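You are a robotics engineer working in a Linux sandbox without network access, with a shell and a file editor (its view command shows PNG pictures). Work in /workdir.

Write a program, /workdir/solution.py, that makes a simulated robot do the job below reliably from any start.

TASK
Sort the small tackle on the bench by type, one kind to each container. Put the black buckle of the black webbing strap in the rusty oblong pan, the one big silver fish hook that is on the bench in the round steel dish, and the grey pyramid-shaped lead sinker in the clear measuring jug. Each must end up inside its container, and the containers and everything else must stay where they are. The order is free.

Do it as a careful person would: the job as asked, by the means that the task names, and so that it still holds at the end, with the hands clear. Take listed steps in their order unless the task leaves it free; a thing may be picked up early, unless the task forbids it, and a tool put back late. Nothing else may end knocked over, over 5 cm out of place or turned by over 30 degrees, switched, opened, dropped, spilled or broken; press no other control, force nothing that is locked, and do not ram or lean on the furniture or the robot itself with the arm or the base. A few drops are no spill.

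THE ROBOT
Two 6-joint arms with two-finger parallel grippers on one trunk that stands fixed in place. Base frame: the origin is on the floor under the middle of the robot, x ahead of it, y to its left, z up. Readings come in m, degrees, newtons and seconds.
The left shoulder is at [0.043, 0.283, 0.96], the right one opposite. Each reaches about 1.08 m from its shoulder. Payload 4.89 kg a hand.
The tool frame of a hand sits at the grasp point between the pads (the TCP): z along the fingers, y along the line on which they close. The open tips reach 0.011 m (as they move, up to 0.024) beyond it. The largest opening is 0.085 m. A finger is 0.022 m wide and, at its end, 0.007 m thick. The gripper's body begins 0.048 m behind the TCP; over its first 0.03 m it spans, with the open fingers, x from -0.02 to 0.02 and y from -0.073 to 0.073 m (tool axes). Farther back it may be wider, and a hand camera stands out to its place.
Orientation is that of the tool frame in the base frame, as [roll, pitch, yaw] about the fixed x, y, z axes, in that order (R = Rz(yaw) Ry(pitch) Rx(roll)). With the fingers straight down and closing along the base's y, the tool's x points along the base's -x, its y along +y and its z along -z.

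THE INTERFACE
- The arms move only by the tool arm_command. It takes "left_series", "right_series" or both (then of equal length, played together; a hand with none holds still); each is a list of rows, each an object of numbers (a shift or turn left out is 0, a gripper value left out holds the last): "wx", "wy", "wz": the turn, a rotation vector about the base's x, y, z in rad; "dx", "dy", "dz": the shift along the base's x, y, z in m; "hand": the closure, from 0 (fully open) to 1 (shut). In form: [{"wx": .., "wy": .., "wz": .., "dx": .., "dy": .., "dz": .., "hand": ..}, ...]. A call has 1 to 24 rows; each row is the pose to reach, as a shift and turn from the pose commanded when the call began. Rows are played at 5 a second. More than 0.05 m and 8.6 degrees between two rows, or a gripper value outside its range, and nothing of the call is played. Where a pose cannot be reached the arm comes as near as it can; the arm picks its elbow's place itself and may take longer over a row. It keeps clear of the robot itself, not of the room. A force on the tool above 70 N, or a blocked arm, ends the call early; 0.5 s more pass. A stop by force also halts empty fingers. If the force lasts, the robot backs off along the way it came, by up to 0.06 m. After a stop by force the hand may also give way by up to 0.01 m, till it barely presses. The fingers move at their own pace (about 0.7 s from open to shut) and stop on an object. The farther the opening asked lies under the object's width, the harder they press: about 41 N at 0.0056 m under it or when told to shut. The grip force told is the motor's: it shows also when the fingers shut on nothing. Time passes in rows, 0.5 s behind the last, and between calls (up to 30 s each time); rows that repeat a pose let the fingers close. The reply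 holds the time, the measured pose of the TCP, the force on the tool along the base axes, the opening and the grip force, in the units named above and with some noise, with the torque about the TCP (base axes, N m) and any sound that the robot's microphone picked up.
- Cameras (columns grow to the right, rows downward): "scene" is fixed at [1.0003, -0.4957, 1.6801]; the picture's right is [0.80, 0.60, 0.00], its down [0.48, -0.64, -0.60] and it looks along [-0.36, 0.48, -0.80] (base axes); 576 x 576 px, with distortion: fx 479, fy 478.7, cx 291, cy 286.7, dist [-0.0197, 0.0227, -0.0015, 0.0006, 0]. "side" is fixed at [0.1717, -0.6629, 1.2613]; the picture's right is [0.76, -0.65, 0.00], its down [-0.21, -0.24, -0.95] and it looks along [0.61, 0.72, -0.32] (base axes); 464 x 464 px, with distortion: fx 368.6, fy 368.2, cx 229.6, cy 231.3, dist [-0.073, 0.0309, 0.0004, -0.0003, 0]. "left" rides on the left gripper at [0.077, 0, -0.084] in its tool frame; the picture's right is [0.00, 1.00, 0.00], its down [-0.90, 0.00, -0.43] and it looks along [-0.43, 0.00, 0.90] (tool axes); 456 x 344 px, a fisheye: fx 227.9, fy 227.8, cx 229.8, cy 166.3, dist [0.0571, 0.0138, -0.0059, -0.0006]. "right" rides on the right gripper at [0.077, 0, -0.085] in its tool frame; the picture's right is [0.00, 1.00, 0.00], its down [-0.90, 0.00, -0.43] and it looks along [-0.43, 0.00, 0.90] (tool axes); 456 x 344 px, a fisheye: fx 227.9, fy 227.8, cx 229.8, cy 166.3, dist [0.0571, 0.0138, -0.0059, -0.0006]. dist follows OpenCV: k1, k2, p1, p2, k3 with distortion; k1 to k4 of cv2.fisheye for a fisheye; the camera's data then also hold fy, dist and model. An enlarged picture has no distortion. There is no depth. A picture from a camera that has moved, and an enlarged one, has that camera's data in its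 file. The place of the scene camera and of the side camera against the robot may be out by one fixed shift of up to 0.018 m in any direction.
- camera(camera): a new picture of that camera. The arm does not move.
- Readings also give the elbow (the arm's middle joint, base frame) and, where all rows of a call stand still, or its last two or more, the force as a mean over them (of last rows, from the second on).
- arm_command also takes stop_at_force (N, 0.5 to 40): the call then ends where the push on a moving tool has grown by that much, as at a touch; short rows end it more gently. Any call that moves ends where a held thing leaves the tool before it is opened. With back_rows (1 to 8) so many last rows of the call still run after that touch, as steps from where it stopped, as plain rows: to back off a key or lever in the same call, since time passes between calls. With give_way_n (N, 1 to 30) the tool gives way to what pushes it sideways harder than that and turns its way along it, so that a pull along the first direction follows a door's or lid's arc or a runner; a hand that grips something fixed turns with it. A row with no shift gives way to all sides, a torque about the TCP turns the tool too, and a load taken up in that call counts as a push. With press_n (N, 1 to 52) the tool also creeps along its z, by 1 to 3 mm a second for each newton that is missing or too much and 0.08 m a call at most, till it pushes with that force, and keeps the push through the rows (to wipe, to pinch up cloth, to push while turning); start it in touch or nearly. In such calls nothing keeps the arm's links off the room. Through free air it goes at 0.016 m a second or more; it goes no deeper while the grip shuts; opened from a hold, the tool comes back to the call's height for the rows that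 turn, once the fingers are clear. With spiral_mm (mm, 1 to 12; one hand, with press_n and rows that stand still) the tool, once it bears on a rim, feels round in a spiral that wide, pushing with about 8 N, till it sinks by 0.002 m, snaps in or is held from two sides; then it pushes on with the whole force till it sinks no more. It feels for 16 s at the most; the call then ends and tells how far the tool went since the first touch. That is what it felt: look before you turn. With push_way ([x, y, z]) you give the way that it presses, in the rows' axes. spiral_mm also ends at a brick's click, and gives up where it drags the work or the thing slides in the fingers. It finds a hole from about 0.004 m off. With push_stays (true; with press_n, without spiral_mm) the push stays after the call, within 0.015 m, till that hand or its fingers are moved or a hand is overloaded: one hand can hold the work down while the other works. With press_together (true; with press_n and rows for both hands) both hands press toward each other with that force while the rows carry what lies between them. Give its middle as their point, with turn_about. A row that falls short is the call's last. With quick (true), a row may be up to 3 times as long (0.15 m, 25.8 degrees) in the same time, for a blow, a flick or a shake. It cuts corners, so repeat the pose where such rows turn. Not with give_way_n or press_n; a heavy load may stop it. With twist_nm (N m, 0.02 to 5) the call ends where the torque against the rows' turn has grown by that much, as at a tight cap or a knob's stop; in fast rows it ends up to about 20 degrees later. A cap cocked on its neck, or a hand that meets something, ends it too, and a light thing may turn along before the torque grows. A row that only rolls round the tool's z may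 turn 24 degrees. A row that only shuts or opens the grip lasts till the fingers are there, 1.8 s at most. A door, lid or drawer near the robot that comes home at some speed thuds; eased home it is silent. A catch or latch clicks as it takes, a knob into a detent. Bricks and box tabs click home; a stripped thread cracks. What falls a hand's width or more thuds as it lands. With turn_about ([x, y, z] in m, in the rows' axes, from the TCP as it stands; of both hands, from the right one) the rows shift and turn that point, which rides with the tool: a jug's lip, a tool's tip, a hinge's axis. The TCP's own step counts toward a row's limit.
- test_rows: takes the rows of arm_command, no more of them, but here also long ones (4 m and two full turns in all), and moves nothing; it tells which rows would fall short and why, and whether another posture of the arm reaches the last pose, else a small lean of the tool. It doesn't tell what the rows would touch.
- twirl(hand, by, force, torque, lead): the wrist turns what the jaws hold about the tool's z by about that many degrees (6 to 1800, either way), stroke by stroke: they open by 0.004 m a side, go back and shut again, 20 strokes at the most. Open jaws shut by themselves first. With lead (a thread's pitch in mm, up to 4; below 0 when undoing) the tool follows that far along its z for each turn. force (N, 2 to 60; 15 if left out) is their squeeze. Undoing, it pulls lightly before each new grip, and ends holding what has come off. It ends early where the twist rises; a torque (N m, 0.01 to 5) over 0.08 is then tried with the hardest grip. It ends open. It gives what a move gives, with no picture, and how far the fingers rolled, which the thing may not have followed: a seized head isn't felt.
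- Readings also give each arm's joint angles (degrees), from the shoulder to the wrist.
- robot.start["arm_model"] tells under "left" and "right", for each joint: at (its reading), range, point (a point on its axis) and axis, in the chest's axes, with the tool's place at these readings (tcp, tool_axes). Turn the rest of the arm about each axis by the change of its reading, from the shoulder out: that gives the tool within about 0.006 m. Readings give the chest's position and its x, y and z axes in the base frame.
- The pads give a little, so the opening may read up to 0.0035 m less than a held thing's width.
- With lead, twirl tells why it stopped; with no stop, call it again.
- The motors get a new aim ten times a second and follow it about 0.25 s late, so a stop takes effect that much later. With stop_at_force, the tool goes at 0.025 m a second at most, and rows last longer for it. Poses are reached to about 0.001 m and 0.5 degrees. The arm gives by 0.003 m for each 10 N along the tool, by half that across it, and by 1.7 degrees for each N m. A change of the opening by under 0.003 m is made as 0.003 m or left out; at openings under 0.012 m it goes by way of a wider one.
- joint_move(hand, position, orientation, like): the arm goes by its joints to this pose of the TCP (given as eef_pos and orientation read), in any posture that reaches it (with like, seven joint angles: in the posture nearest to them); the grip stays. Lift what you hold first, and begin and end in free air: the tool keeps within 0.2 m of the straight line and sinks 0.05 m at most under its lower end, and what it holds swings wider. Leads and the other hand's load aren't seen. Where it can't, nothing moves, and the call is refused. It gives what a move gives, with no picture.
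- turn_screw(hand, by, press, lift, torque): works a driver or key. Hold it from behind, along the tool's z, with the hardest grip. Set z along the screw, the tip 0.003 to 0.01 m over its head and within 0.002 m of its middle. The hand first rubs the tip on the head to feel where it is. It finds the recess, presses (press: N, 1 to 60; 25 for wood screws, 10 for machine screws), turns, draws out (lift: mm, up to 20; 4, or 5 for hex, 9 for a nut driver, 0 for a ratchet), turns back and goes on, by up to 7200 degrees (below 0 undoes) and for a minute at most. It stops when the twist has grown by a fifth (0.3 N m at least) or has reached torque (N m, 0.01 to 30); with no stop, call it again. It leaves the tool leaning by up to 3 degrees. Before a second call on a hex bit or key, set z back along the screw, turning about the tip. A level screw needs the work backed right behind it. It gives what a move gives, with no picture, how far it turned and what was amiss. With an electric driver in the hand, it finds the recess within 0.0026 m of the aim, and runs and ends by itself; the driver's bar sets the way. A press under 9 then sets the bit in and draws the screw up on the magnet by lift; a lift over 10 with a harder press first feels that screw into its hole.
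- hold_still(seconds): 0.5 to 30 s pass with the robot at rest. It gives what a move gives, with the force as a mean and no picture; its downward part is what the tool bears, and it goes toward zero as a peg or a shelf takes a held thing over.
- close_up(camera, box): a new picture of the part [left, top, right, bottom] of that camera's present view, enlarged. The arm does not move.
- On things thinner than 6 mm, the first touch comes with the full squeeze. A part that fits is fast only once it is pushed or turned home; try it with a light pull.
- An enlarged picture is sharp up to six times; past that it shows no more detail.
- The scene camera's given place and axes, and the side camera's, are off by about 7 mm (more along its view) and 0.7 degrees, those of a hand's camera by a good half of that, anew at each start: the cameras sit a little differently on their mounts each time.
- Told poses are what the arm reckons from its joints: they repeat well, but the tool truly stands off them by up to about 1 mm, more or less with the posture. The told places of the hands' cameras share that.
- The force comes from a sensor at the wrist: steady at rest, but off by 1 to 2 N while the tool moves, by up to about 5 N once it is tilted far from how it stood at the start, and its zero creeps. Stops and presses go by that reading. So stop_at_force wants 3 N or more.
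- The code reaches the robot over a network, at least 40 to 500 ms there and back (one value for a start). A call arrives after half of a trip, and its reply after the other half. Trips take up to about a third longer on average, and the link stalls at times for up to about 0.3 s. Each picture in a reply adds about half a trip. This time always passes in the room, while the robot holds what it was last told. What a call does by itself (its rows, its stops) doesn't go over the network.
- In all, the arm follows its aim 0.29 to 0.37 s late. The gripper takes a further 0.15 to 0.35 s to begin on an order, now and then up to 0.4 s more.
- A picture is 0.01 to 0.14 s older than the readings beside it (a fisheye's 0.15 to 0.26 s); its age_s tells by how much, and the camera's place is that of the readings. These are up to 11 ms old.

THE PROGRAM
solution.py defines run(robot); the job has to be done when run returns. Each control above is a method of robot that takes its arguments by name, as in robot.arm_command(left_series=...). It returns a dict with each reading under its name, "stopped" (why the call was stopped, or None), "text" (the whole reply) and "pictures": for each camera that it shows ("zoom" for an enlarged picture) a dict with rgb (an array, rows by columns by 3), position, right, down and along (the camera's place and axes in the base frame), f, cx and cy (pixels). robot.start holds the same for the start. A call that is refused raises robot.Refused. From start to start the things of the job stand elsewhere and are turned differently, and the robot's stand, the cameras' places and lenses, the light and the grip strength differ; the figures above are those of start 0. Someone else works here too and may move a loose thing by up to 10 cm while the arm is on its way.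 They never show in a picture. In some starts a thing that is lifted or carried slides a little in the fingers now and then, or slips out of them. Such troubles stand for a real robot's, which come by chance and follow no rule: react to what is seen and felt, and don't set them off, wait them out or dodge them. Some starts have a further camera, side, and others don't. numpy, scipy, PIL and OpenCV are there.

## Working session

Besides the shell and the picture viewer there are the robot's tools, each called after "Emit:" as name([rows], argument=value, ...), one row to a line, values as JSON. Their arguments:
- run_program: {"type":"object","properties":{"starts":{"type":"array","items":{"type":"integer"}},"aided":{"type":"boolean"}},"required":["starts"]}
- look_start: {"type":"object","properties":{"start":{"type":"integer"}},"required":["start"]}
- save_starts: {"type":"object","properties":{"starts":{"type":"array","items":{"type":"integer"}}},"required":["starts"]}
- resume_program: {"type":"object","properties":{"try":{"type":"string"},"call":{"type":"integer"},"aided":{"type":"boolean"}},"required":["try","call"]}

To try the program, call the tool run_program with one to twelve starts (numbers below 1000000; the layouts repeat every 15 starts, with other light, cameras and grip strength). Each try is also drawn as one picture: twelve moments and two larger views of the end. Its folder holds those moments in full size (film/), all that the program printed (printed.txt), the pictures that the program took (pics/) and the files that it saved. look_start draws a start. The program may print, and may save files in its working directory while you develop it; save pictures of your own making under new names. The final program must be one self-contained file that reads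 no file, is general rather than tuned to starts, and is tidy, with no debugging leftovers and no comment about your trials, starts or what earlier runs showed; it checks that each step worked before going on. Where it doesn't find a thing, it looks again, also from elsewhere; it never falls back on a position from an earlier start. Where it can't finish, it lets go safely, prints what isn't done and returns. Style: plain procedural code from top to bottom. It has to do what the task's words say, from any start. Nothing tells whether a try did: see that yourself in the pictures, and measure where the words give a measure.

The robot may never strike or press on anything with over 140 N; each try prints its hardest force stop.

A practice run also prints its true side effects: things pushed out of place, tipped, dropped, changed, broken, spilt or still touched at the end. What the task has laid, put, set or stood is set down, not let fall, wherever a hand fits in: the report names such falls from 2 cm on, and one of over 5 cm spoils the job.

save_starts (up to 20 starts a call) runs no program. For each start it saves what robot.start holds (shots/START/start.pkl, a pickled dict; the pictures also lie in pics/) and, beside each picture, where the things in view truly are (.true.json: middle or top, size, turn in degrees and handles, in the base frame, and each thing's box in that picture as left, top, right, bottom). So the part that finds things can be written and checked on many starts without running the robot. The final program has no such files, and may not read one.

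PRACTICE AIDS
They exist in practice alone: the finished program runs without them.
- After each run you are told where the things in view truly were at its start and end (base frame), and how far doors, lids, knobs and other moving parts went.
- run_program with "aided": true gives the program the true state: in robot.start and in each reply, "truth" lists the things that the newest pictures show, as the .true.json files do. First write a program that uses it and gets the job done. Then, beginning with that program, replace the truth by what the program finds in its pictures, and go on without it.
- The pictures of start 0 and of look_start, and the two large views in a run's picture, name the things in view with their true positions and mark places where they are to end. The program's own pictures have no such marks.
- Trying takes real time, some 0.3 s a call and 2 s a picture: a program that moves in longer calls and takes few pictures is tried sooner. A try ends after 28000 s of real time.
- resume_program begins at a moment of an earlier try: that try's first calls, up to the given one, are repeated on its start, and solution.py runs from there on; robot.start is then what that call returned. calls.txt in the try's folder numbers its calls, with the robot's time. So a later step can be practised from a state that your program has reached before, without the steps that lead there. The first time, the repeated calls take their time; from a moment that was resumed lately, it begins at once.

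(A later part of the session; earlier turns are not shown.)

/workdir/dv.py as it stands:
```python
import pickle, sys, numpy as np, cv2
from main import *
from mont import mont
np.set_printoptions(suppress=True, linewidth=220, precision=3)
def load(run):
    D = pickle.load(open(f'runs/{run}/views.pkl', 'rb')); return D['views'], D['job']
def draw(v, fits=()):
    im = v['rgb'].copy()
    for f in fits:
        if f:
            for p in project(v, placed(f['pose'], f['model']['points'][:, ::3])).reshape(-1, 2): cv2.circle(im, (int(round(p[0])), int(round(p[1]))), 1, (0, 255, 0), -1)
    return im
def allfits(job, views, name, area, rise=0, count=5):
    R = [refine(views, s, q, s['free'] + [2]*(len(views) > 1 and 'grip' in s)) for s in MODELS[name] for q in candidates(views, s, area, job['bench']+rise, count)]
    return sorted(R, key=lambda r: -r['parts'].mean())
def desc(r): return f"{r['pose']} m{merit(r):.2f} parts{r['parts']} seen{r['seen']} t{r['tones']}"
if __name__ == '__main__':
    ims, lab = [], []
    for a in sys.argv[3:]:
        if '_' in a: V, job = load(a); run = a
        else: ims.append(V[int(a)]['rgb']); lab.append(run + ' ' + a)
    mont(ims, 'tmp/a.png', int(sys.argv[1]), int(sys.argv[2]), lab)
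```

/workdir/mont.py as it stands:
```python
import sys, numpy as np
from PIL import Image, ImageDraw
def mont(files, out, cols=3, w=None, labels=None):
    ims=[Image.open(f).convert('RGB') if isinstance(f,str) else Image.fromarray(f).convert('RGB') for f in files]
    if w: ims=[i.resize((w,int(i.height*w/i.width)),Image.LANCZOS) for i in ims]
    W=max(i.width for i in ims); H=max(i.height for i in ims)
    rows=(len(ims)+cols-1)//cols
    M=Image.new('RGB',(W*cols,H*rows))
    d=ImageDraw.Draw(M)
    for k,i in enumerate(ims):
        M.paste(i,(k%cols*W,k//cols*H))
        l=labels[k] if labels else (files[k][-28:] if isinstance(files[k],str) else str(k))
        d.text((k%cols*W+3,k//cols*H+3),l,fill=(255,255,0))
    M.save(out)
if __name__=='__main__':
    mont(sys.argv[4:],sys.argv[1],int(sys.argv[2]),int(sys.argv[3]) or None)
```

Emit:
run_program(starts=[57,58,59,60,61,62,63,64,65,66,67,68])

```text
start 57: the program ran to its end; ended at 336 s after 153 calls; force stops 0; side effects: none; picture: runs/021_start57/film.png
truly, at the start (base frame, m): strap buckle middle [0.571, 0.096, 0.81], turned -9.0 degrees; rusty loaf pan middle [0.598, -0.123, 0.834], turned 161.0 degrees; big fishing hook middle [0.464, 0.041, 0.807], turned 99.0 degrees; steel parts dish middle [0.702, 0.259, 0.827], turned -162.0 degrees; small lead pyramid sinker middle [0.483, 0.227, 0.815], turned 50.0 degrees; measuring jug middle [0.85, -0.219, 0.877], turned 114.0 degrees; black webbing strap middle [0.604, 0.1, 0.808], its own corners [[0.519, 0.113, 0.806], [0.517, 0.096, 0.806], [0.586, 0.085, 0.807], [0.6, 0.073, 0.807]], 88% lying open; drive head switch middle [0.764, 0.407, 0.895], turned to -0.0 degrees (shut 0.0, open 48.0); blue tub lid middle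 [0.818, -0.031, 0.862], turned -86.0 degrees
truly, at the end (base frame, m): strap buckle middle [0.635, -0.134, 0.814], turned 41.0 degrees; rusty loaf pan middle [0.598, -0.123, 0.834], turned 161.0 degrees; big fishing hook middle [0.702, 0.259, 0.822], turned 101.0 degrees; steel parts dish middle [0.702, 0.259, 0.827], turned -162.0 degrees; small lead pyramid sinker middle [0.847, -0.204, 0.834], turned 40.0 degrees; measuring jug middle [0.848, -0.216, 0.877], turned 113.0 degrees
truly, parts that move: drive head switch turns from 0 (shut) to 48 (open) degrees: -0 at the start, -0 to -0 on the way, -0 at the end; speed dial turns from 0 (shut) to 240 (open) degrees: 0 at the start, 0 to 0 on the way, 0 at the end; counter zero key slides from 0 (shut) to 2 (open) mm: -0 at the start, -0 to -0 on the way, -0 at the end; take-up switch turns from 0 (shut) to 48 (open) degrees: -0 at the start, -0 to -0 on the way, -0 at the end; tool drawer slides from 0 (shut) to 320 (open) mm: 0 at the start, 0 to 0 on the way, 0 at the end; power switch turns from 0 (shut) to 48 (open) degrees: -0 at the start, -0 to -0 on the way, -0 at the end; degreaser bottle trigger turns from 0 (shut) to 20 (open) degrees: -0 at the start, -0 to -0 on the way, -0 at the end; kitchen scale tare button slides from 0 (shut) to 2 (open) mm: -0 at the start, -0 to -0 on the way, -0 at the end
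The sinker left the hand in the jug, but is not made out there.
The hook lies in the dish.
The buckle lies in the pan.
no-s*10 cpu 72

start 58: the program ran to its end; ended at 301 s after 138 calls; force stops 0; side effects: none; picture: runs/021_start58/film.png
truly, at the start (base frame, m): strap buckle middle [0.6, 0.089, 0.808], turned -25.0 degrees; rusty loaf pan middle [0.623, -0.188, 0.831], turned 57.0 degrees; big fishing hook middle [0.457, 0.27, 0.805], turned 104.0 degrees; steel parts dish middle [0.714, 0.313, 0.825], turned 26.0 degrees; small lead pyramid sinker middle [0.477, 0.122, 0.812], turned -86.0 degrees; measuring jug middle [0.857, -0.271, 0.875], turned -178.0 degrees; drive head switch middle [0.777, 0.428, 0.893], turned to -0.0 degrees (shut 0.0, open 48.0); speed dial middle [0.781, 0.496, 0.884], turned to 0.0 degrees (shut 0.0, open 240.0); black webbing strap middle [0.633, 0.083, 0.806], its own corners [[0.555, 0.119, 0.803], [0.548, 0.103, 0.803], [0.612, 0.074, 0.804], [0.621, 0.059, 0.804]], 88% lying open
truly, at the end (base frame, m): strap buckle middle [0.603, -0.219, 0.814], turned -32.0 degrees; rusty loaf pan middle [0.623, -0.188, 0.831], turned 57.0 degrees; big fishing hook middle [0.715, 0.313, 0.82], turned 105.0 degrees; steel parts dish middle [0.714, 0.313, 0.825], turned 26.0 degrees; small lead pyramid sinker middle [0.882, -0.294, 0.813], turned -149.0 degrees; measuring jug middle [0.858, -0.272, 0.875], turned -178.0 degrees
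truly, parts that move: drive head switch turns from 0 (shut) to 48 (open) degrees: -0 at the start, -0 to -0 on the way, -0 at the end; speed dial turns from 0 (shut) to 240 (open) degrees: 0 at the start, 0 to 0 on the way, 0 at the end; counter zero key slides from 0 (shut) to 2 (open) mm: -0 at the start, -0 to -0 on the way, -0 at the end; take-up switch turns from 0 (shut) to 48 (open) degrees: -0 at the start, -0 to -0 on the way, -0 at the end; tool drawer slides from 0 (shut) to 320 (open) mm: 0 at the start, 0 to 0 on the way, 0 at the end; power switch turns from 0 (shut) to 48 (open) degrees: -0 at the start, -0 to -0 on the way, -0 at the end; degreaser bottle trigger turns from 0 (shut) to 20 (open) degrees: -0 at the start, -0 to -0 on the way, -0 at the end; kitchen scale tare button slides from 0 (shut) to 2 (open) mm: -0 at the start, -0 to -0 on the way, -0 at the end
The sinker lies in the jug.
The hook lies in the dish.
The buckle lies in the pan.
 cpu 65

start 59: the program ran to its end; ended at 284 s after 138 calls; force stops 0; side effects: none; picture: runs/021_start59/film.png
truly, at the start (base frame, m): strap buckle middle [0.507, 0.098, 0.8], turned -150.0 degrees; rusty loaf pan middle [0.562, -0.182, 0.822], turned 114.0 degrees; big fishing hook middle [0.703, 0.223, 0.797], turned 14.0 degrees; steel parts dish middle [0.864, 0.32, 0.816], turned 4.0 degrees; small lead pyramid sinker middle [0.461, 0.199, 0.804], turned -22.0 degrees; measuring jug middle [0.806, -0.226, 0.867], turned 179.0 degrees
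truly, at the end (base frame, m): strap buckle middle [0.579, -0.219, 0.803], turned -156.0 degrees; rusty loaf pan middle [0.562, -0.182, 0.822], turned 114.0 degrees; big fishing hook middle [0.866, 0.319, 0.811], turned 15.0 degrees; steel parts dish middle [0.864, 0.32, 0.816], turned 4.0 degrees; small lead pyramid sinker middle [0.809, -0.225, 0.808], turned -40.0 degrees; measuring jug middle [0.809, -0.218, 0.867], turned 180.0 degrees
truly, parts that move: drive head switch turns from 0 (shut) to 48 (open) degrees: -0 at the start, -0 to -0 on the way, -0 at the end; counter zero key slides from 0 (shut) to 2 (open) mm: -0 at the start, -0 to -0 on the way, -0 at the end; speed dial turns from 0 (shut) to 240 (open) degrees: 0 at the start, 0 to 0 on the way, 0 at the end; take-up switch turns from 0 (shut) to 48 (open) degrees: -0 at the start, -0 to -0 on the way, -0 at the end; tool drawer slides from 0 (shut) to 320 (open) mm: 0 at the start, 0 to 0 on the way, 0 at the end; degreaser bottle trigger turns from 0 (shut) to 20 (open) degrees: -0 at the start, -0 to -0 on the way, -0 at the end; power switch turns from 0 (shut) to 48 (open) degrees: -0 at the start, -0 to -0 on the way, -0 at the end; kitchen scale tare button slides from 0 (shut) to 2 (open) mm: -0 at the start, -0 to -0 on the way, -0 at the end
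The sinker lies in the jug.
The hook lies in the dish.
The buckle lies in the pan.
 cpu 66

start 60: the program ran to its end; ended at 319 s after 135 calls; force stops 0; side effects: none; picture: runs/021_start60/film.png
truly, at the start (base frame, m): strap buckle middle [0.652, 0.255, 0.801], turned -46.0 degrees; rusty loaf pan middle [0.655, -0.231, 0.826], turned -175.0 degrees; big fishing hook middle [0.713, 0.153, 0.798], turned -143.0 degrees; steel parts dish middle [0.888, 0.227, 0.819], turned 180.0 degrees; small lead pyramid sinker middle [0.569, 0.031, 0.806], turned 6.0 degrees; measuring jug middle [0.889, -0.248, 0.869], turned -11.0 degrees
truly, at the end (base frame, m): strap buckle middle [0.616, -0.235, 0.806], turned -71.0 degrees; rusty loaf pan middle [0.655, -0.231, 0.826], turned -175.0 degrees; big fishing hook middle [0.888, 0.227, 0.813], turned -145.0 degrees; steel parts dish middle [0.888, 0.227, 0.819], turned 180.0 degrees; small lead pyramid sinker middle [0.906, -0.239, 0.81], turned 14.0 degrees; measuring jug middle [0.889, -0.242, 0.869], turned -12.0 degrees
truly, parts that move: drive head switch turns from 0 (shut) to 48 (open) degrees: -0 at the start, -0 to -0 on the way, -0 at the end; speed dial turns from 0 (shut) to 240 (open) degrees: 0 at the start, 0 to 0 on the way, 0 at the end; counter zero key slides from 0 (shut) to 2 (open) mm: -0 at the start, -0 to -0 on the way, -0 at the end; tool drawer slides from 0 (shut) to 320 (open) mm: 0 at the start, 0 to 0 on the way, 0 at the end; take-up switch turns from 0 (shut) to 48 (open) degrees: -0 at the start, -0 to -0 on the way, -0 at the end; power switch turns from 0 (shut) to 48 (open) degrees: -0 at the start, -0 to -0 on the way, -0 at the end;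 kitchen scale tare button slides from 0 (shut) to 2 (open) mm: -0 at the start, -0 to -0 on the way, -0 at the end; degreaser bottle trigger turns from 0 (shut) to 20 (open) degrees: -0 at the start, -0 to -0 on the way, -0 at the end
The sinker lies in the jug.
The hook lies in the dish.
The buckle lies in the pan.
 cpu 66

start 61: the program ran to its end; ended at 310 s after 137 calls; force stops 0; side effects: none; picture: runs/021_start61/film.png
truly, at the start (base frame, m): strap buckle middle [0.718, 0.26, 0.805], turned 66.0 degrees; rusty loaf pan middle [0.668, -0.157, 0.829], turned 132.0 degrees; big fishing hook middle [0.709, 0.481, 0.802], turned -166.0 degrees; steel parts dish middle [0.916, 0.357, 0.821], turned -88.0 degrees; small lead pyramid sinker middle [0.661, 0.047, 0.81], turned 118.0 degrees; measuring jug middle [0.892, -0.169, 0.873], turned 113.0 degrees
truly, at the end (base frame, m): strap buckle middle [0.696, -0.187, 0.809], turned 81.0 degrees; rusty loaf pan middle [0.668, -0.157, 0.829], turned 132.0 degrees; big fishing hook middle [0.915, 0.358, 0.816], turned -165.0 degrees; steel parts dish middle [0.916, 0.357, 0.821], turned -88.0 degrees; small lead pyramid sinker middle [0.893, -0.182, 0.809], turned -84.0 degrees; measuring jug middle [0.892, -0.169, 0.873], turned 113.0 degrees
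truly, parts that move: drive head switch turns from 0 (shut) to 48 (open) degrees: -0 at the start, -0 to -0 on the way, -0 at the end; speed dial turns from 0 (shut) to 240 (open) degrees: 0 at the start, 0 to 0 on the way, 0 at the end; counter zero key slides from 0 (shut) to 2 (open) mm: -0 at the start, -0 to -0 on the way, -0 at the end; tool drawer slides from 0 (shut) to 320 (open) mm: 0 at the start, 0 to 0 on the way, 0 at the end; take-up switch turns from 0 (shut) to 48 (open) degrees: -0 at the start, -0 to -0 on the way, -0 at the end; power switch turns from 0 (shut) to 48 (open) degrees: -0 at the start, -0 to -0 on the way, -0 at the end; kitchen scale tare button slides from 0 (shut) to 2 (open) mm: -0 at the start, -0 to -0 on the way, -0 at the end; degreaser bottle trigger turns from 0 (shut) to 20 (open) degrees: -0 at the start, -0 to -0 on the way, -0 at the end
The sinker lies in the jug.
The hook lies in the dish.
The buckle lies in the pan.
 cpu 65

start 62: the program ran to its end; ended at 474 s after 224 calls; force stops 0; side effects: none; picture: runs/021_start62/film.png
truly, at the start (base frame, m): strap buckle middle [0.603, 0.046, 0.799], turned -85.0 degrees; rusty loaf pan middle [0.608, -0.194, 0.824], turned 172.0 degrees; big fishing hook middle [0.559, 0.488, 0.796], turned 104.0 degrees; steel parts dish middle [0.922, 0.225, 0.814], turned 84.0 degrees; small lead pyramid sinker middle [0.722, 0.297, 0.803], turned 120.0 degrees; measuring jug middle [0.808, -0.294, 0.867], turned -91.0 degrees; black webbing strap middle [0.615, 0.015, 0.798], its own corners [[0.607, 0.1, 0.795], [0.589, 0.098, 0.795], [0.596, 0.029, 0.796], [0.588, 0.013, 0.796]], 88% lying open; blue tub lid middle [0.83, -0.081, 0.851],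 turned -95.0 degrees
truly, at the end (base frame, m): strap buckle middle [0.647, -0.198, 0.805], turned -100.0 degrees; rusty loaf pan middle [0.608, -0.194, 0.824], turned 172.0 degrees; big fishing hook middle [0.921, 0.224, 0.809], turned 10.0 degrees; steel parts dish middle [0.922, 0.225, 0.814], turned 84.0 degrees; small lead pyramid sinker middle [0.79, -0.26, 0.805], turned -94.0 degrees; measuring jug middle [0.802, -0.293, 0.867], turned -90.0 degrees
truly, parts that move: drive head switch turns from 0 (shut) to 48 (open) degrees: -0 at the start, -0 to -0 on the way, -0 at the end; speed dial turns from 0 (shut) to 240 (open) degrees: 0 at the start, 0 to 0 on the way, 0 at the end; counter zero key slides from 0 (shut) to 2 (open) mm: -0 at the start, -0 to -0 on the way, -0 at the end; take-up switch turns from 0 (shut) to 48 (open) degrees: -0 at the start, -0 to -0 on the way, -0 at the end; tool drawer slides from 0 (shut) to 320 (open) mm: 0 at the start, 0 to 0 on the way, 0 at the end; power switch turns from 0 (shut) to 48 (open) degrees: -0 at the start, -0 to -0 on the way, -0 at the end; kitchen scale tare button slides from 0 (shut) to 2 (open) mm: -0 at the start, -0 to -0 on the way, -0 at the end; degreaser bottle trigger turns from 0 (shut) to 20 (open) degrees: -0 at the start, -0 to -0 on the way, -0 at the end
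The sinker lies in the jug.
The hook lies in the dish.
The buckle lies in the pan.
SLIP no-h SLIP no-h SLIP no-h cpu 80

start 63: the program ran to its end; ended at 348 s after 156 calls; force stops 0; side effects: none; picture: runs/021_start63/film.png
truly, at the start (base frame, m): strap buckle middle [0.686, 0.28, 0.798], turned 83.0 degrees; rusty loaf pan middle [0.57, -0.01, 0.821], turned -174.0 degrees; big fishing hook middle [0.507, 0.113, 0.795], turned -133.0 degrees; steel parts dish middle [0.801, 0.307, 0.813], turned -178.0 degrees; small lead pyramid sinker middle [0.644, 0.394, 0.804], turned 132.0 degrees; measuring jug middle [0.864, -0.192, 0.866], turned -160.0 degrees; black webbing strap middle [0.681, 0.312, 0.797], its own corners [[0.671, 0.227, 0.794], [0.688, 0.225, 0.794], [0.696, 0.295, 0.795], [0.708, 0.308, 0.795]], 88% lying open; drive head switch middle [0.799, 0.439, 0.884], turned to -0.0 degrees (shut 0.0, open 48.0); speed dial middle [0.8, 0.507, 0.875], turned to 0.0 degrees (shut 0.0, open 240.0); take-up switch middle [0.786, 0.573, 0.884], turned to -0.0 degrees (shut 0.0, open 48.0)
truly, at the end (base frame, m): strap buckle middle [0.533, -0.009, 0.803], turned 44.0 degrees; rusty loaf pan middle [0.57, -0.01, 0.821], turned -174.0 degrees; big fishing hook middle [0.799, 0.308, 0.808], turned -135.0 degrees; steel parts dish middle [0.801, 0.307, 0.813], turned -178.0 degrees; small lead pyramid sinker middle [0.881, -0.19, 0.805], turned 14.0 degrees; measuring jug middle [0.863, -0.193, 0.866], turned -160.0 degrees
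truly, parts that move: drive head switch turns from 0 (shut) to 48 (open) degrees: -0 at the start, -0 to -0 on the way, -0 at the end; speed dial turns from 0 (shut) to 240 (open) degrees: 0 at the start, 0 to 0 on the way, 0 at the end; take-up switch turns from 0 (shut) to 48 (open) degrees: -0 at the start, -0 to -0 on the way, -0 at the end; counter zero key slides from 0 (shut) to 2 (open) mm: -0 at the start, -0 to -0 on the way, -0 at the end; tool drawer slides from 0 (shut) to 320 (open) mm: 0 at the start, 0 to 0 on the way, 0 at the end; power switch turns from 0 (shut) to 48 (open) degrees: -0 at the start, -0 to -0 on the way, -0 at the end; kitchen scale tare button slides from 0 (shut) to 2 (open) mm: -0 at the start, -0 to -0 on the way, -0 at the end; degreaser bottle trigger turns from 0 (shut) to 20 (open) degrees: -0 at the start, -0 to -0 on the way, -0 at the end
The sinker lies in the jug.
The hook lies in the dish.
The buckle lies in the pan.
 cpu 66

start 64: the program ran to its end; ended at 301 s after 133 calls; force stops 0; side effects: none; picture: runs/021_start64/film.png
truly, at the start (base frame, m): strap buckle middle [0.625, -0.022, 0.802], turned -152.0 degrees; rusty loaf pan middle [0.564, -0.219, 0.825], turned -78.0 degrees; big fishing hook middle [0.702, 0.422, 0.799], turned 149.0 degrees; steel parts dish middle [0.933, 0.179, 0.819], turned 107.0 degrees; small lead pyramid sinker middle [0.522, 0.069, 0.807], turned 34.0 degrees; measuring jug middle [0.754, -0.364, 0.87], turned 160.0 degrees; drive head switch middle [0.882, 0.308, 0.887], turned to -0.0 degrees (shut 0.0, open 48.0); speed dial middle [0.898, 0.374, 0.879], turned to 0.0 degrees (shut 0.0, open 240.0); take-up switch middle [0.898, 0.442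, 0.887], turned to -0.0 degrees (shut 0.0, open 48.0)
truly, at the end (base frame, m): strap buckle middle [0.571, -0.26, 0.806], turned -137.0 degrees; rusty loaf pan middle [0.564, -0.219, 0.825], turned -78.0 degrees; big fishing hook middle [0.936, 0.179, 0.814], turned 151.0 degrees; steel parts dish middle [0.933, 0.179, 0.819], turned 107.0 degrees; small lead pyramid sinker middle [0.773, -0.373, 0.811], turned 45.0 degrees; measuring jug middle [0.754, -0.364, 0.87], turned 160.0 degrees
truly, parts that move: drive head switch turns from 0 (shut) to 48 (open) degrees: -0 at the start, -0 to -0 on the way, -0 at the end; speed dial turns from 0 (shut) to 240 (open) degrees: 0 at the start, 0 to 0 on the way, 0 at the end; take-up switch turns from 0 (shut) to 48 (open) degrees: -0 at the start, -0 to -0 on the way, -0 at the end; tool drawer slides from 0 (shut) to 320 (open) mm: 0 at the start, 0 to 0 on the way, 0 at the end; counter zero key slides from 0 (shut) to 2 (open) mm: -0 at the start, -0 to -0 on the way, -0 at the end; power switch turns from 0 (shut) to 48 (open) degrees: -0 at the start, -0 to -0 on the way, -0 at the end; degreaser bottle trigger turns from 0 (shut) to 20 (open) degrees: -0 at the start, -0 to -0 on the way, -0 at the end; tackle drawer slides from 0 (shut) to 320 (open) mm: 0 at the start, 0 to 0 on the way, 0 at the end
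The sinker lies in the jug.
The hook lies in the dish.
The buckle lies in the pan.
 cpu 66

start 65: the program ran to its end; ended at 300 s after 138 calls; force stops 0; side effects: none; picture: runs/021_start65/film.png
truly, at the start (base frame, m): strap buckle middle [0.647, 0.112, 0.806], turned 156.0 degrees; rusty loaf pan middle [0.492, -0.291, 0.829], turned -87.0 degrees; big fishing hook middle [0.672, 0.181, 0.803], turned -130.0 degrees; steel parts dish middle [0.835, 0.202, 0.823], turned 90.0 degrees; small lead pyramid sinker middle [0.594, 0.288, 0.81], turned -157.0 degrees; measuring jug middle [0.747, -0.325, 0.873], turned 60.0 degrees; drive head switch middle [0.792, 0.338, 0.891], turned to -0.0 degrees (shut 0.0, open 48.0); black webbing strap middle [0.614, 0.117, 0.804], its own corners [[0.692, 0.082, 0.801], [0.699, 0.098, 0.801], [0.635, 0.126, 0.803], [0.625, 0.142, 0.803]], 88% lying open
truly, at the end (base frame, m): strap buckle middle [0.494, -0.331, 0.811], turned -178.0 degrees; rusty loaf pan middle [0.492, -0.291, 0.829], turned -87.0 degrees; big fishing hook middle [0.835, 0.202, 0.818], turned -129.0 degrees; steel parts dish middle [0.835, 0.202, 0.823], turned 90.0 degrees; small lead pyramid sinker middle [0.74, -0.366, 0.812], turned 19.0 degrees; measuring jug middle [0.747, -0.325, 0.873], turned 60.0 degrees; black webbing strap middle [0.531, -0.305, 0.822], its own corners [[0.538, -0.34, 0.826], [0.538, -0.322, 0.827], [0.545, -0.253, 0.802], [0.533, -0.266, 0.801]], 69% lying open; white plastic chip middle [0.524, -0.368, 0.806], turned -77.0 degrees
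truly, parts that move: drive head switch turns from 0 (shut) to 48 (open) degrees: -0 at the start, -0 to -0 on the way, -0 at the end; speed dial turns from 0 (shut) to 240 (open) degrees: 0 at the start, 0 to 0 on the way, 0 at the end; counter zero key slides from 0 (shut) to 2 (open) mm: -0 at the start, -0 to -0 on the way, -0 at the end; take-up switch turns from 0 (shut) to 48 (open) degrees: -0 at the start, -0 to -0 on the way, -0 at the end; power switch turns from 0 (shut) to 48 (open) degrees: -0 at the start, -0 to -0 on the way, -0 at the end; tool drawer slides from 0 (shut) to 320 (open) mm: 0 at the start, 0 to 0 on the way, 0 at the end; kitchen scale tare button slides from 0 (shut) to 2 (open) mm: -0 at the start, -0 to -0 on the way, -0 at the end; degreaser bottle trigger turns from 0 (shut) to 20 (open) degrees: -0 at the start, -0 to -0 on the way, -0 at the end
The sinker lies in the jug.
The hook lies in the dish.
The buckle lies in the pan.
 cpu 65

start 66: the program ran to its end; ended at 424 s after 177 calls; force stops 0; side effects: none; picture: runs/021_start66/film.png
truly, at the start (base frame, m): strap buckle middle [0.483, 0.208, 0.808], turned -67.0 degrees; rusty loaf pan middle [0.523, -0.153, 0.832], turned 74.0 degrees; big fishing hook middle [0.468, 0.034, 0.805], turned -175.0 degrees; steel parts dish middle [0.862, 0.244, 0.825], turned -8.0 degrees; small lead pyramid sinker middle [0.47, 0.281, 0.812], turned -139.0 degrees; measuring jug middle [0.745, -0.256, 0.875], turned 156.0 degrees; black webbing strap middle [0.504, 0.183, 0.806], its own corners [[0.47, 0.261, 0.803], [0.454, 0.254, 0.803], [0.482, 0.19, 0.804], [0.479, 0.173, 0.804]], 88% lying open
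truly, at the end (base frame, m): strap buckle middle [0.514, -0.191, 0.811], turned -16.0 degrees; rusty loaf pan middle [0.523, -0.153, 0.832], turned 74.0 degrees; big fishing hook middle [0.863, 0.245, 0.82], turned -180.0 degrees; steel parts dish middle [0.862, 0.244, 0.825], turned -8.0 degrees; small lead pyramid sinker middle [0.761, -0.272, 0.811], turned 57.0 degrees; measuring jug middle [0.745, -0.256, 0.875], turned 156.0 degrees
truly, parts that move: drive head switch turns from 0 (shut) to 48 (open) degrees: -0 at the start, -0 to -0 on the way, -0 at the end; speed dial turns from 0 (shut) to 240 (open) degrees: 0 at the start, 0 to 0 on the way, 0 at the end; counter zero key slides from 0 (shut) to 2 (open) mm: -0 at the start, -0 to -0 on the way, -0 at the end; take-up switch turns from 0 (shut) to 48 (open) degrees: -0 at the start, -0 to -0 on the way, -0 at the end; tool drawer slides from 0 (shut) to 320 (open) mm: 0 at the start, 0 to 0 on the way, 0 at the end; power switch turns from 0 (shut) to 48 (open) degrees: -0 at the start, -0 to -0 on the way, -0 at the end; kitchen scale tare button slides from 0 (shut) to 2 (open) mm: -0 at the start, -0 to -0 on the way, -0 at the end; degreaser bottle trigger turns from 0 (shut) to 20 (open) degrees: -0 at the start, -0 to -0 on the way, -0 at the end
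The sinker lies in the jug.
The hook lies in the dish.
The buckle lies in the pan.
SLIP no-s miss cpu 70

start 67: the program ran to its end; ended at 372 s after 176 calls; force stops 0; side effects: none; picture: runs/021_start67/film.png
truly, at the start (base frame, m): strap buckle middle [0.772, 0.022, 0.812], turned 118.0 degrees; rusty loaf pan middle [0.597, 0.031, 0.836], turned -20.0 degrees; big fishing hook middle [0.58, 0.482, 0.809], turned -43.0 degrees; steel parts dish middle [0.798, 0.238, 0.827], turned 3.0 degrees; small lead pyramid sinker middle [0.663, 0.198, 0.817], turned -47.0 degrees; measuring jug middle [0.856, -0.299, 0.879], turned 5.0 degrees
truly, at the end (base frame, m): strap buckle middle [0.56, 0.043, 0.816], turned 78.0 degrees; rusty loaf pan middle [0.597, 0.031, 0.836], turned -20.0 degrees; big fishing hook middle [0.802, 0.233, 0.822], turned 0.0 degrees; steel parts dish middle [0.798, 0.238, 0.827], turned 3.0 degrees; small lead pyramid sinker middle [0.817, -0.293, 0.816], turned 141.0 degrees; measuring jug middle [0.856, -0.299, 0.879], turned 5.0 degrees
truly, parts that move: drive head switch turns from 0 (shut) to 48 (open) degrees: -0 at the start, -0 to -0 on the way, -0 at the end; speed dial turns from 0 (shut) to 240 (open) degrees: 0 at the start, 0 to 0 on the way, 0 at the end; tool drawer slides from 0 (shut) to 320 (open) mm: 0 at the start, 0 to 0 on the way, 0 at the end; counter zero key slides from 0 (shut) to 2 (open) mm: -0 at the start, -0 to -0 on the way, -0 at the end; take-up switch turns from 0 (shut) to 48 (open) degrees: -0 at the start, -0 to -0 on the way, -0 at the end; kitchen scale tare button slides from 0 (shut) to 2 (open) mm: -0 at the start, -0 to -0 on the way, -0 at the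 end; power switch turns from 0 (shut) to 48 (open) degrees: -0 at the start, -0 to -0 on the way, -0 at the end; degreaser bottle trigger turns from 0 (shut) to 20 (open) degrees: -0 at the start, -0 to -0 on the way, -0 at the end
The sinker lies in the jug.
The hook lies in the dish.
The buckle lies in the pan.
SLIP*2 cpu 70

start 68: the program ran to its end; ended at 403 s after 171 calls; force stops 0; side effects: none; picture: runs/021_start68/film.png
truly, at the start (base frame, m): strap buckle middle [0.633, 0.209, 0.803], turned -166.0 degrees; rusty loaf pan middle [0.63, 0.001, 0.828], turned -83.0 degrees; big fishing hook middle [0.649, 0.292, 0.801], turned -142.0 degrees; steel parts dish middle [0.899, 0.25, 0.82], turned -93.0 degrees; small lead pyramid sinker middle [0.761, 0.23, 0.808], turned 69.0 degrees; measuring jug middle [0.835, -0.32, 0.871], turned 96.0 degrees; black webbing strap middle [0.605, 0.193, 0.802], its own corners [[0.688, 0.214, 0.799], [0.683, 0.232, 0.799], [0.615, 0.213, 0.8], [0.598, 0.219, 0.8]], 88% lying open
truly, at the end (base frame, m): strap buckle middle [0.634, -0.04, 0.807], turned -171.0 degrees; rusty loaf pan middle [0.63, 0.001, 0.828], turned -83.0 degrees; big fishing hook middle [0.898, 0.249, 0.815], turned -124.0 degrees; steel parts dish middle [0.899, 0.25, 0.82], turned -93.0 degrees; small lead pyramid sinker middle [0.834, -0.328, 0.826], turned 93.0 degrees; measuring jug middle [0.828, -0.319, 0.871], turned 94.0 degrees
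truly, parts that move: drive head switch turns from 0 (shut) to 48 (open) degrees: -0 at the start, -0 to -0 on the way, -0 at the end; speed dial turns from 0 (shut) to 240 (open) degrees: 0 at the start, 0 to 0 on the way, 0 at the end; tool drawer slides from 0 (shut) to 320 (open) mm: 0 at the start, 0 to 0 on the way, 0 at the end; take-up switch turns from 0 (shut) to 48 (open) degrees: -0 at the start, -0 to -0 on the way, -0 at the end; counter zero key slides from 0 (shut) to 2 (open) mm: -0 at the start, -0 to -0 on the way, -0 at the end; power switch turns from 0 (shut) to 48 (open) degrees: -0 at the start, -0 to -0 on the way, -0 at the end; degreaser bottle trigger turns from 0 (shut) to 20 (open) degrees: -0 at the start, -0 to -0 on the way, -0 at the end; tackle drawer slides from 0 (shut) to 320 (open) mm: 0 at the start, 0 to 0 on the way, 0 at the end
The sinker left the hand in the jug, but is not made out there.
The hook lies in the dish.
The buckle lies in the pan.
no-s*10 cpu 75
```

```bash
cd /workdir && for s in 57 58 59 60 61 62 63 64 65 66 67 68; do echo -n "$s "; grep -B1 "PLACE \['.*'sinker'" runs/021_start$s/log.txt | grep move | tail -1 | cut -c1-230; done; grep -A3 "PLACE \['.*'sinker'" runs/021_start59/log.txt | cut -c1-220
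```

```text
57    move right t=139.8 p=[ 0.8552 -0.2328  0.1088] o=[-179.9, -0.1, 135.3] F=[-0.1, 0.2, -0.9] gap=0.022 gf=18.9 stop=None off=0.4 {'stop_at_force': 3}
58    move right t=136.8 p=[ 0.872  -0.2712  0.1089] o=[-179.9, -0.1, -175.2] F=[0.4, -0.4, -0.7] gap=0.0189 gf=15.2 stop=None off=0.4 {'stop_at_force': 3}
59    move right t=131.6 p=[ 0.821  -0.2283  0.1087] o=[-179.8, 0.3, -110.2] F=[-0.3, 0.1, -0.6] gap=0.0201 gf=22.9 stop=None off=0.4 {'stop_at_force': 3}
60    move right t=144.3 p=[ 0.8745 -0.2451  0.1086] o=[179.7, -0.3, 85.2] F=[-0.5, -0.6, -0.6] gap=0.0204 gf=23.2 stop=None off=0.5 {'stop_at_force': 3}
61    move right t=139.0 p=[ 0.8973 -0.1821  0.1082] o=[179.8, 0.2, -149.9] F=[0.4, 0.1, 0.4] gap=0.02 gf=16.5 stop=None off=0.9 {'stop_at_force': 3}
62    move right t=183.4 p=[ 0.8078 -0.2784  0.1086] o=[180.0, 0.0, -179.7] F=[-0.3, -0.2, -0.3] gap=0.0192 gf=19.1 stop=None off=0.5 {'stop_at_force': 3}
63    move right t=179.1 p=[ 0.8774 -0.1855  0.1084] o=[-180.0, 0.3, -179.9] F=[-0.1, -0.1, -1.6] gap=0.0216 gf=15.3 stop=None off=0.7 {'stop_at_force': 3}
64    move right t=142.6 p=[ 0.7671 -0.3672  0.1082] o=[-180.0, -0.1, 114.9] F=[0.4, -0.9, -0.2] gap=0.0216 gf=18.9 stop=None off=0.9 {'stop_at_force': 3}
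65    move right t=138.2 p=[ 0.7396 -0.3365  0.1085] o=[-179.9, 0.0, 109.7] F=[0.4, -0.4, -0.5] gap=0.0185 gf=21.2 stop=None off=0.7 {'stop_at_force': 3}
66    move right t=205.6 p=[ 0.7587 -0.2628  0.1086] o=[179.9, -0.3, 149.8] F=[0.3, 0.4, -0.6] gap=0.0192 gf=21.7 stop=None off=0.6 {'stop_at_force': 3}
67    move right t=185.3 p=[ 0.842  -0.302   0.1095] o=[180.0, 0.2, -124.9] F=[-0.1, -0.3, -0.7] gap=0.0217 gf=22.5 stop=None off=0.6 {'stop_at_force': 3}
68    move right t=190.2 p=[ 0.8356 -0.3345  0.1088] o=[-179.8, 0.0, -179.8] F=[0.0, 0.2, -0.8] gap=0.0199 gf=22.8 stop=None off=0.2 {'stop_at_force': 3}
PLACE ['right', 'sinker', 'jug'] True
   grip right t=132.8 p=[ 0.821  -0.228   0.1092] o=[-179.5, -0.1, -110.2] F=[0.0, 0.8, 1.6] gap=0.0315 gf=0.0 stop=None
   move right t=134.7 p=[ 0.8203 -0.228   0.179 ] o=[-179.5, 0.0, -110.2] F=[-0.7, 0.1, 0.3] gap=0.0321 gf=0.0 stop=None off=0.4 
   move right t=136.1 p=[ 0.8201 -0.2281  0.2198] o=[179.7, 0.1, -110.2] F=[-0.3, 0.0, -0.2] gap=0.0321 gf=0.1 stop=None off=0.3 
```

View /workdir/runs/021_start59/film.png

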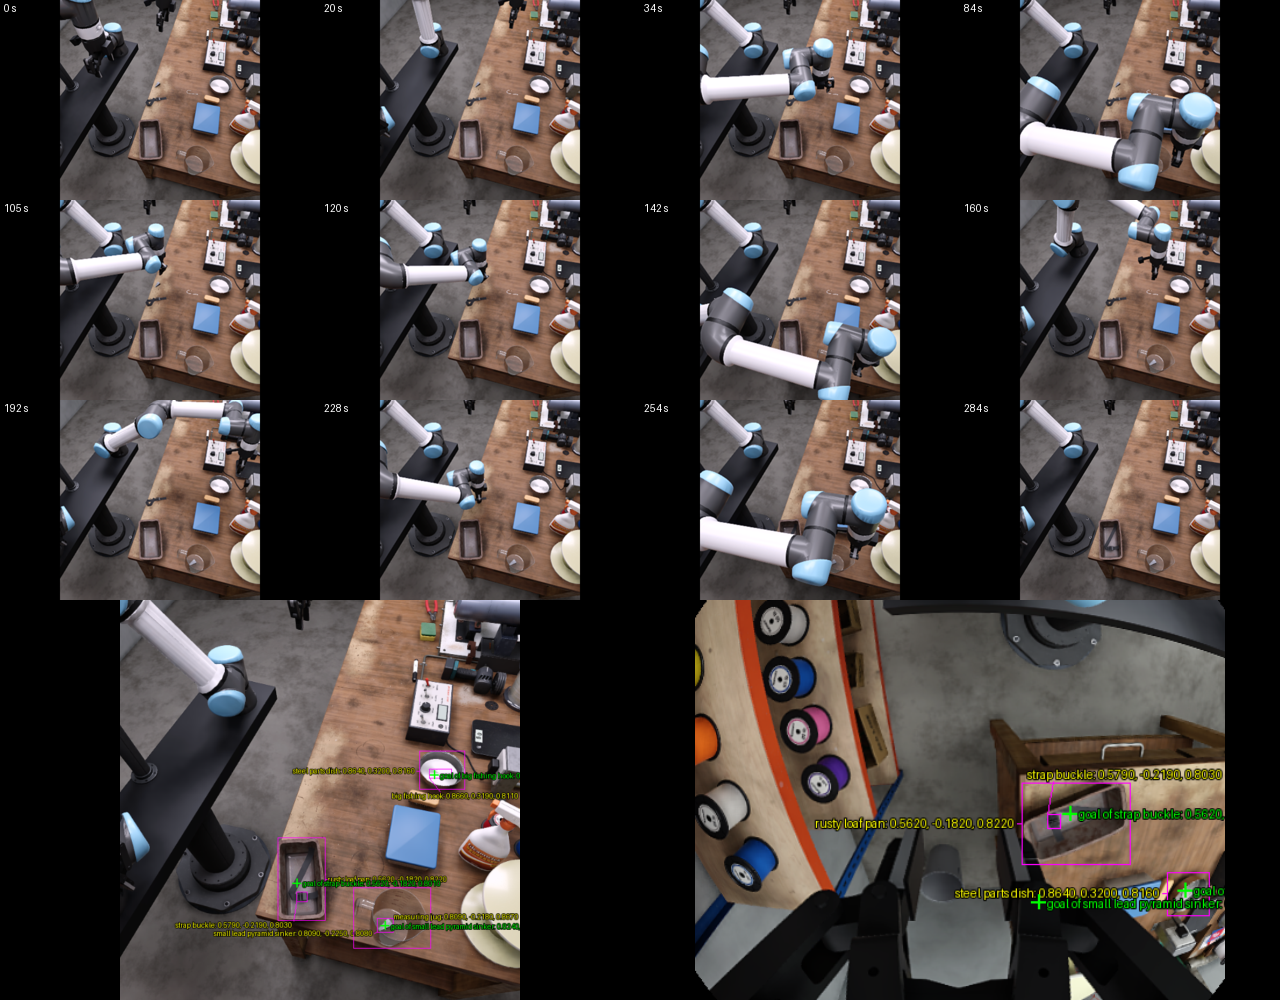

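```bash
cd /workdir && for s in 57 68; do grep "FIND sinker" runs/021_start$s/log.txt | cut -c1-80 | head -8; done; grep -l "not made out" runs/*/printed.txt
```

```text
FIND sinker [3, 4, 5, 6, 10, 11, 12, 13] [ 0.36 -0.5   1.04  0.64] [0.4689 0.238
FIND sinker [15] [0.43 0.18 0.53 0.28] [0.469  0.239  0.     5.5775 1.128  1.   
FIND sinker [16] [0.44 0.19 0.52 0.27] [0.469  0.2386 0.     5.5775 1.1208 1.   
FIND sinker [19] [ 0.81 -0.29  0.91 -0.19] False
FIND sinker [20] [ 0.72 -0.38  1.   -0.1 ] False
FIND sinker [21] [ 0.72 -0.38  1.   -0.1 ] False
FIND sinker [22] [ 0.72 -0.38  1.   -0.1 ] False
FIND sinker [23] [ 0.72 -0.38  1.   -0.1 ] False
FIND sinker [3, 4, 5, 6, 10, 11, 12, 13] [ 0.36 -0.5   1.04  0.64] [0.7461 0.236
FIND sinker [15] [0.71 0.18 0.81 0.28] [0.7461 0.236  0.     5.9082 1.0614 1.   
FIND sinker [16] [0.72 0.19 0.8  0.27] [0.7461 0.2361 0.     5.911  1.0543 1.   
FIND sinker [18] [ 0.56 -0.27  0.66 -0.17] [ 0.5969 -0.2204  0.      0.0117  1.0
FIND sinker [19] [ 0.57 -0.26  0.65 -0.18] [ 0.5973 -0.2205  0.      0.0142  1.0
FIND sinker [22] [ 0.8  -0.38  0.9  -0.28] False
FIND sinker [23] [ 0.71 -0.47  0.99 -0.19] False
FIND sinker [24] [ 0.71 -0.47  0.99 -0.19] False
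runs/009_start29/printed.txt
runs/011_start30/printed.txt
runs/012_start35/printed.txt
runs/014_start34/printed.txt
runs/014_start35/printed.txt
runs/015_start30/printed.txt
runs/016_start23/printed.txt
runs/016_start28/printed.txt
runs/017_start37/printed.txt
runs/017_start43/printed.txt
runs/018_start54/printed.txt
runs/019_start24/printed.txt
runs/019_start41/printed.txt
runs/019_start43/printed.txt
runs/021_start57/printed.txt
runs/021_start68/printed.txt
```

```bash
cd /workdir && for r in 017_start37 017_start43 018_start54; do echo $r; grep "not made" runs/$r/printed.txt; grep "FIND sinker.*False" runs/$r/log.txt | cut -c1-60 | head -3; done; python dv.py 4 320 021_start57 19 20 21 22 021_start68 22 23 24 25
```

```text
017_start37
The sinker left the hand in the jug, but is not made out there.
FIND sinker [19] [ 0.79 -0.36  0.89 -0.26] False
FIND sinker [20] [ 0.7  -0.45  0.98 -0.17] False
FIND sinker [21] [ 0.7  -0.45  0.98 -0.17] False
017_start43
The sinker left the hand in the jug, but is not made out there.
FIND sinker [19] [ 0.81 -0.32  0.91 -0.22] False
FIND sinker [20] [ 0.72 -0.41  1.   -0.13] False
FIND sinker [21] [ 0.72 -0.41  1.   -0.13] False
018_start54
The sinker left the hand in the jug, but is not made out there.
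FIND sinker [22] [ 0.69 -0.25  0.79 -0.15] False
FIND sinker [23] [ 0.6  -0.34  0.88 -0.06] False
FIND sinker [24] [ 0.6  -0.34  0.88 -0.06] False
```

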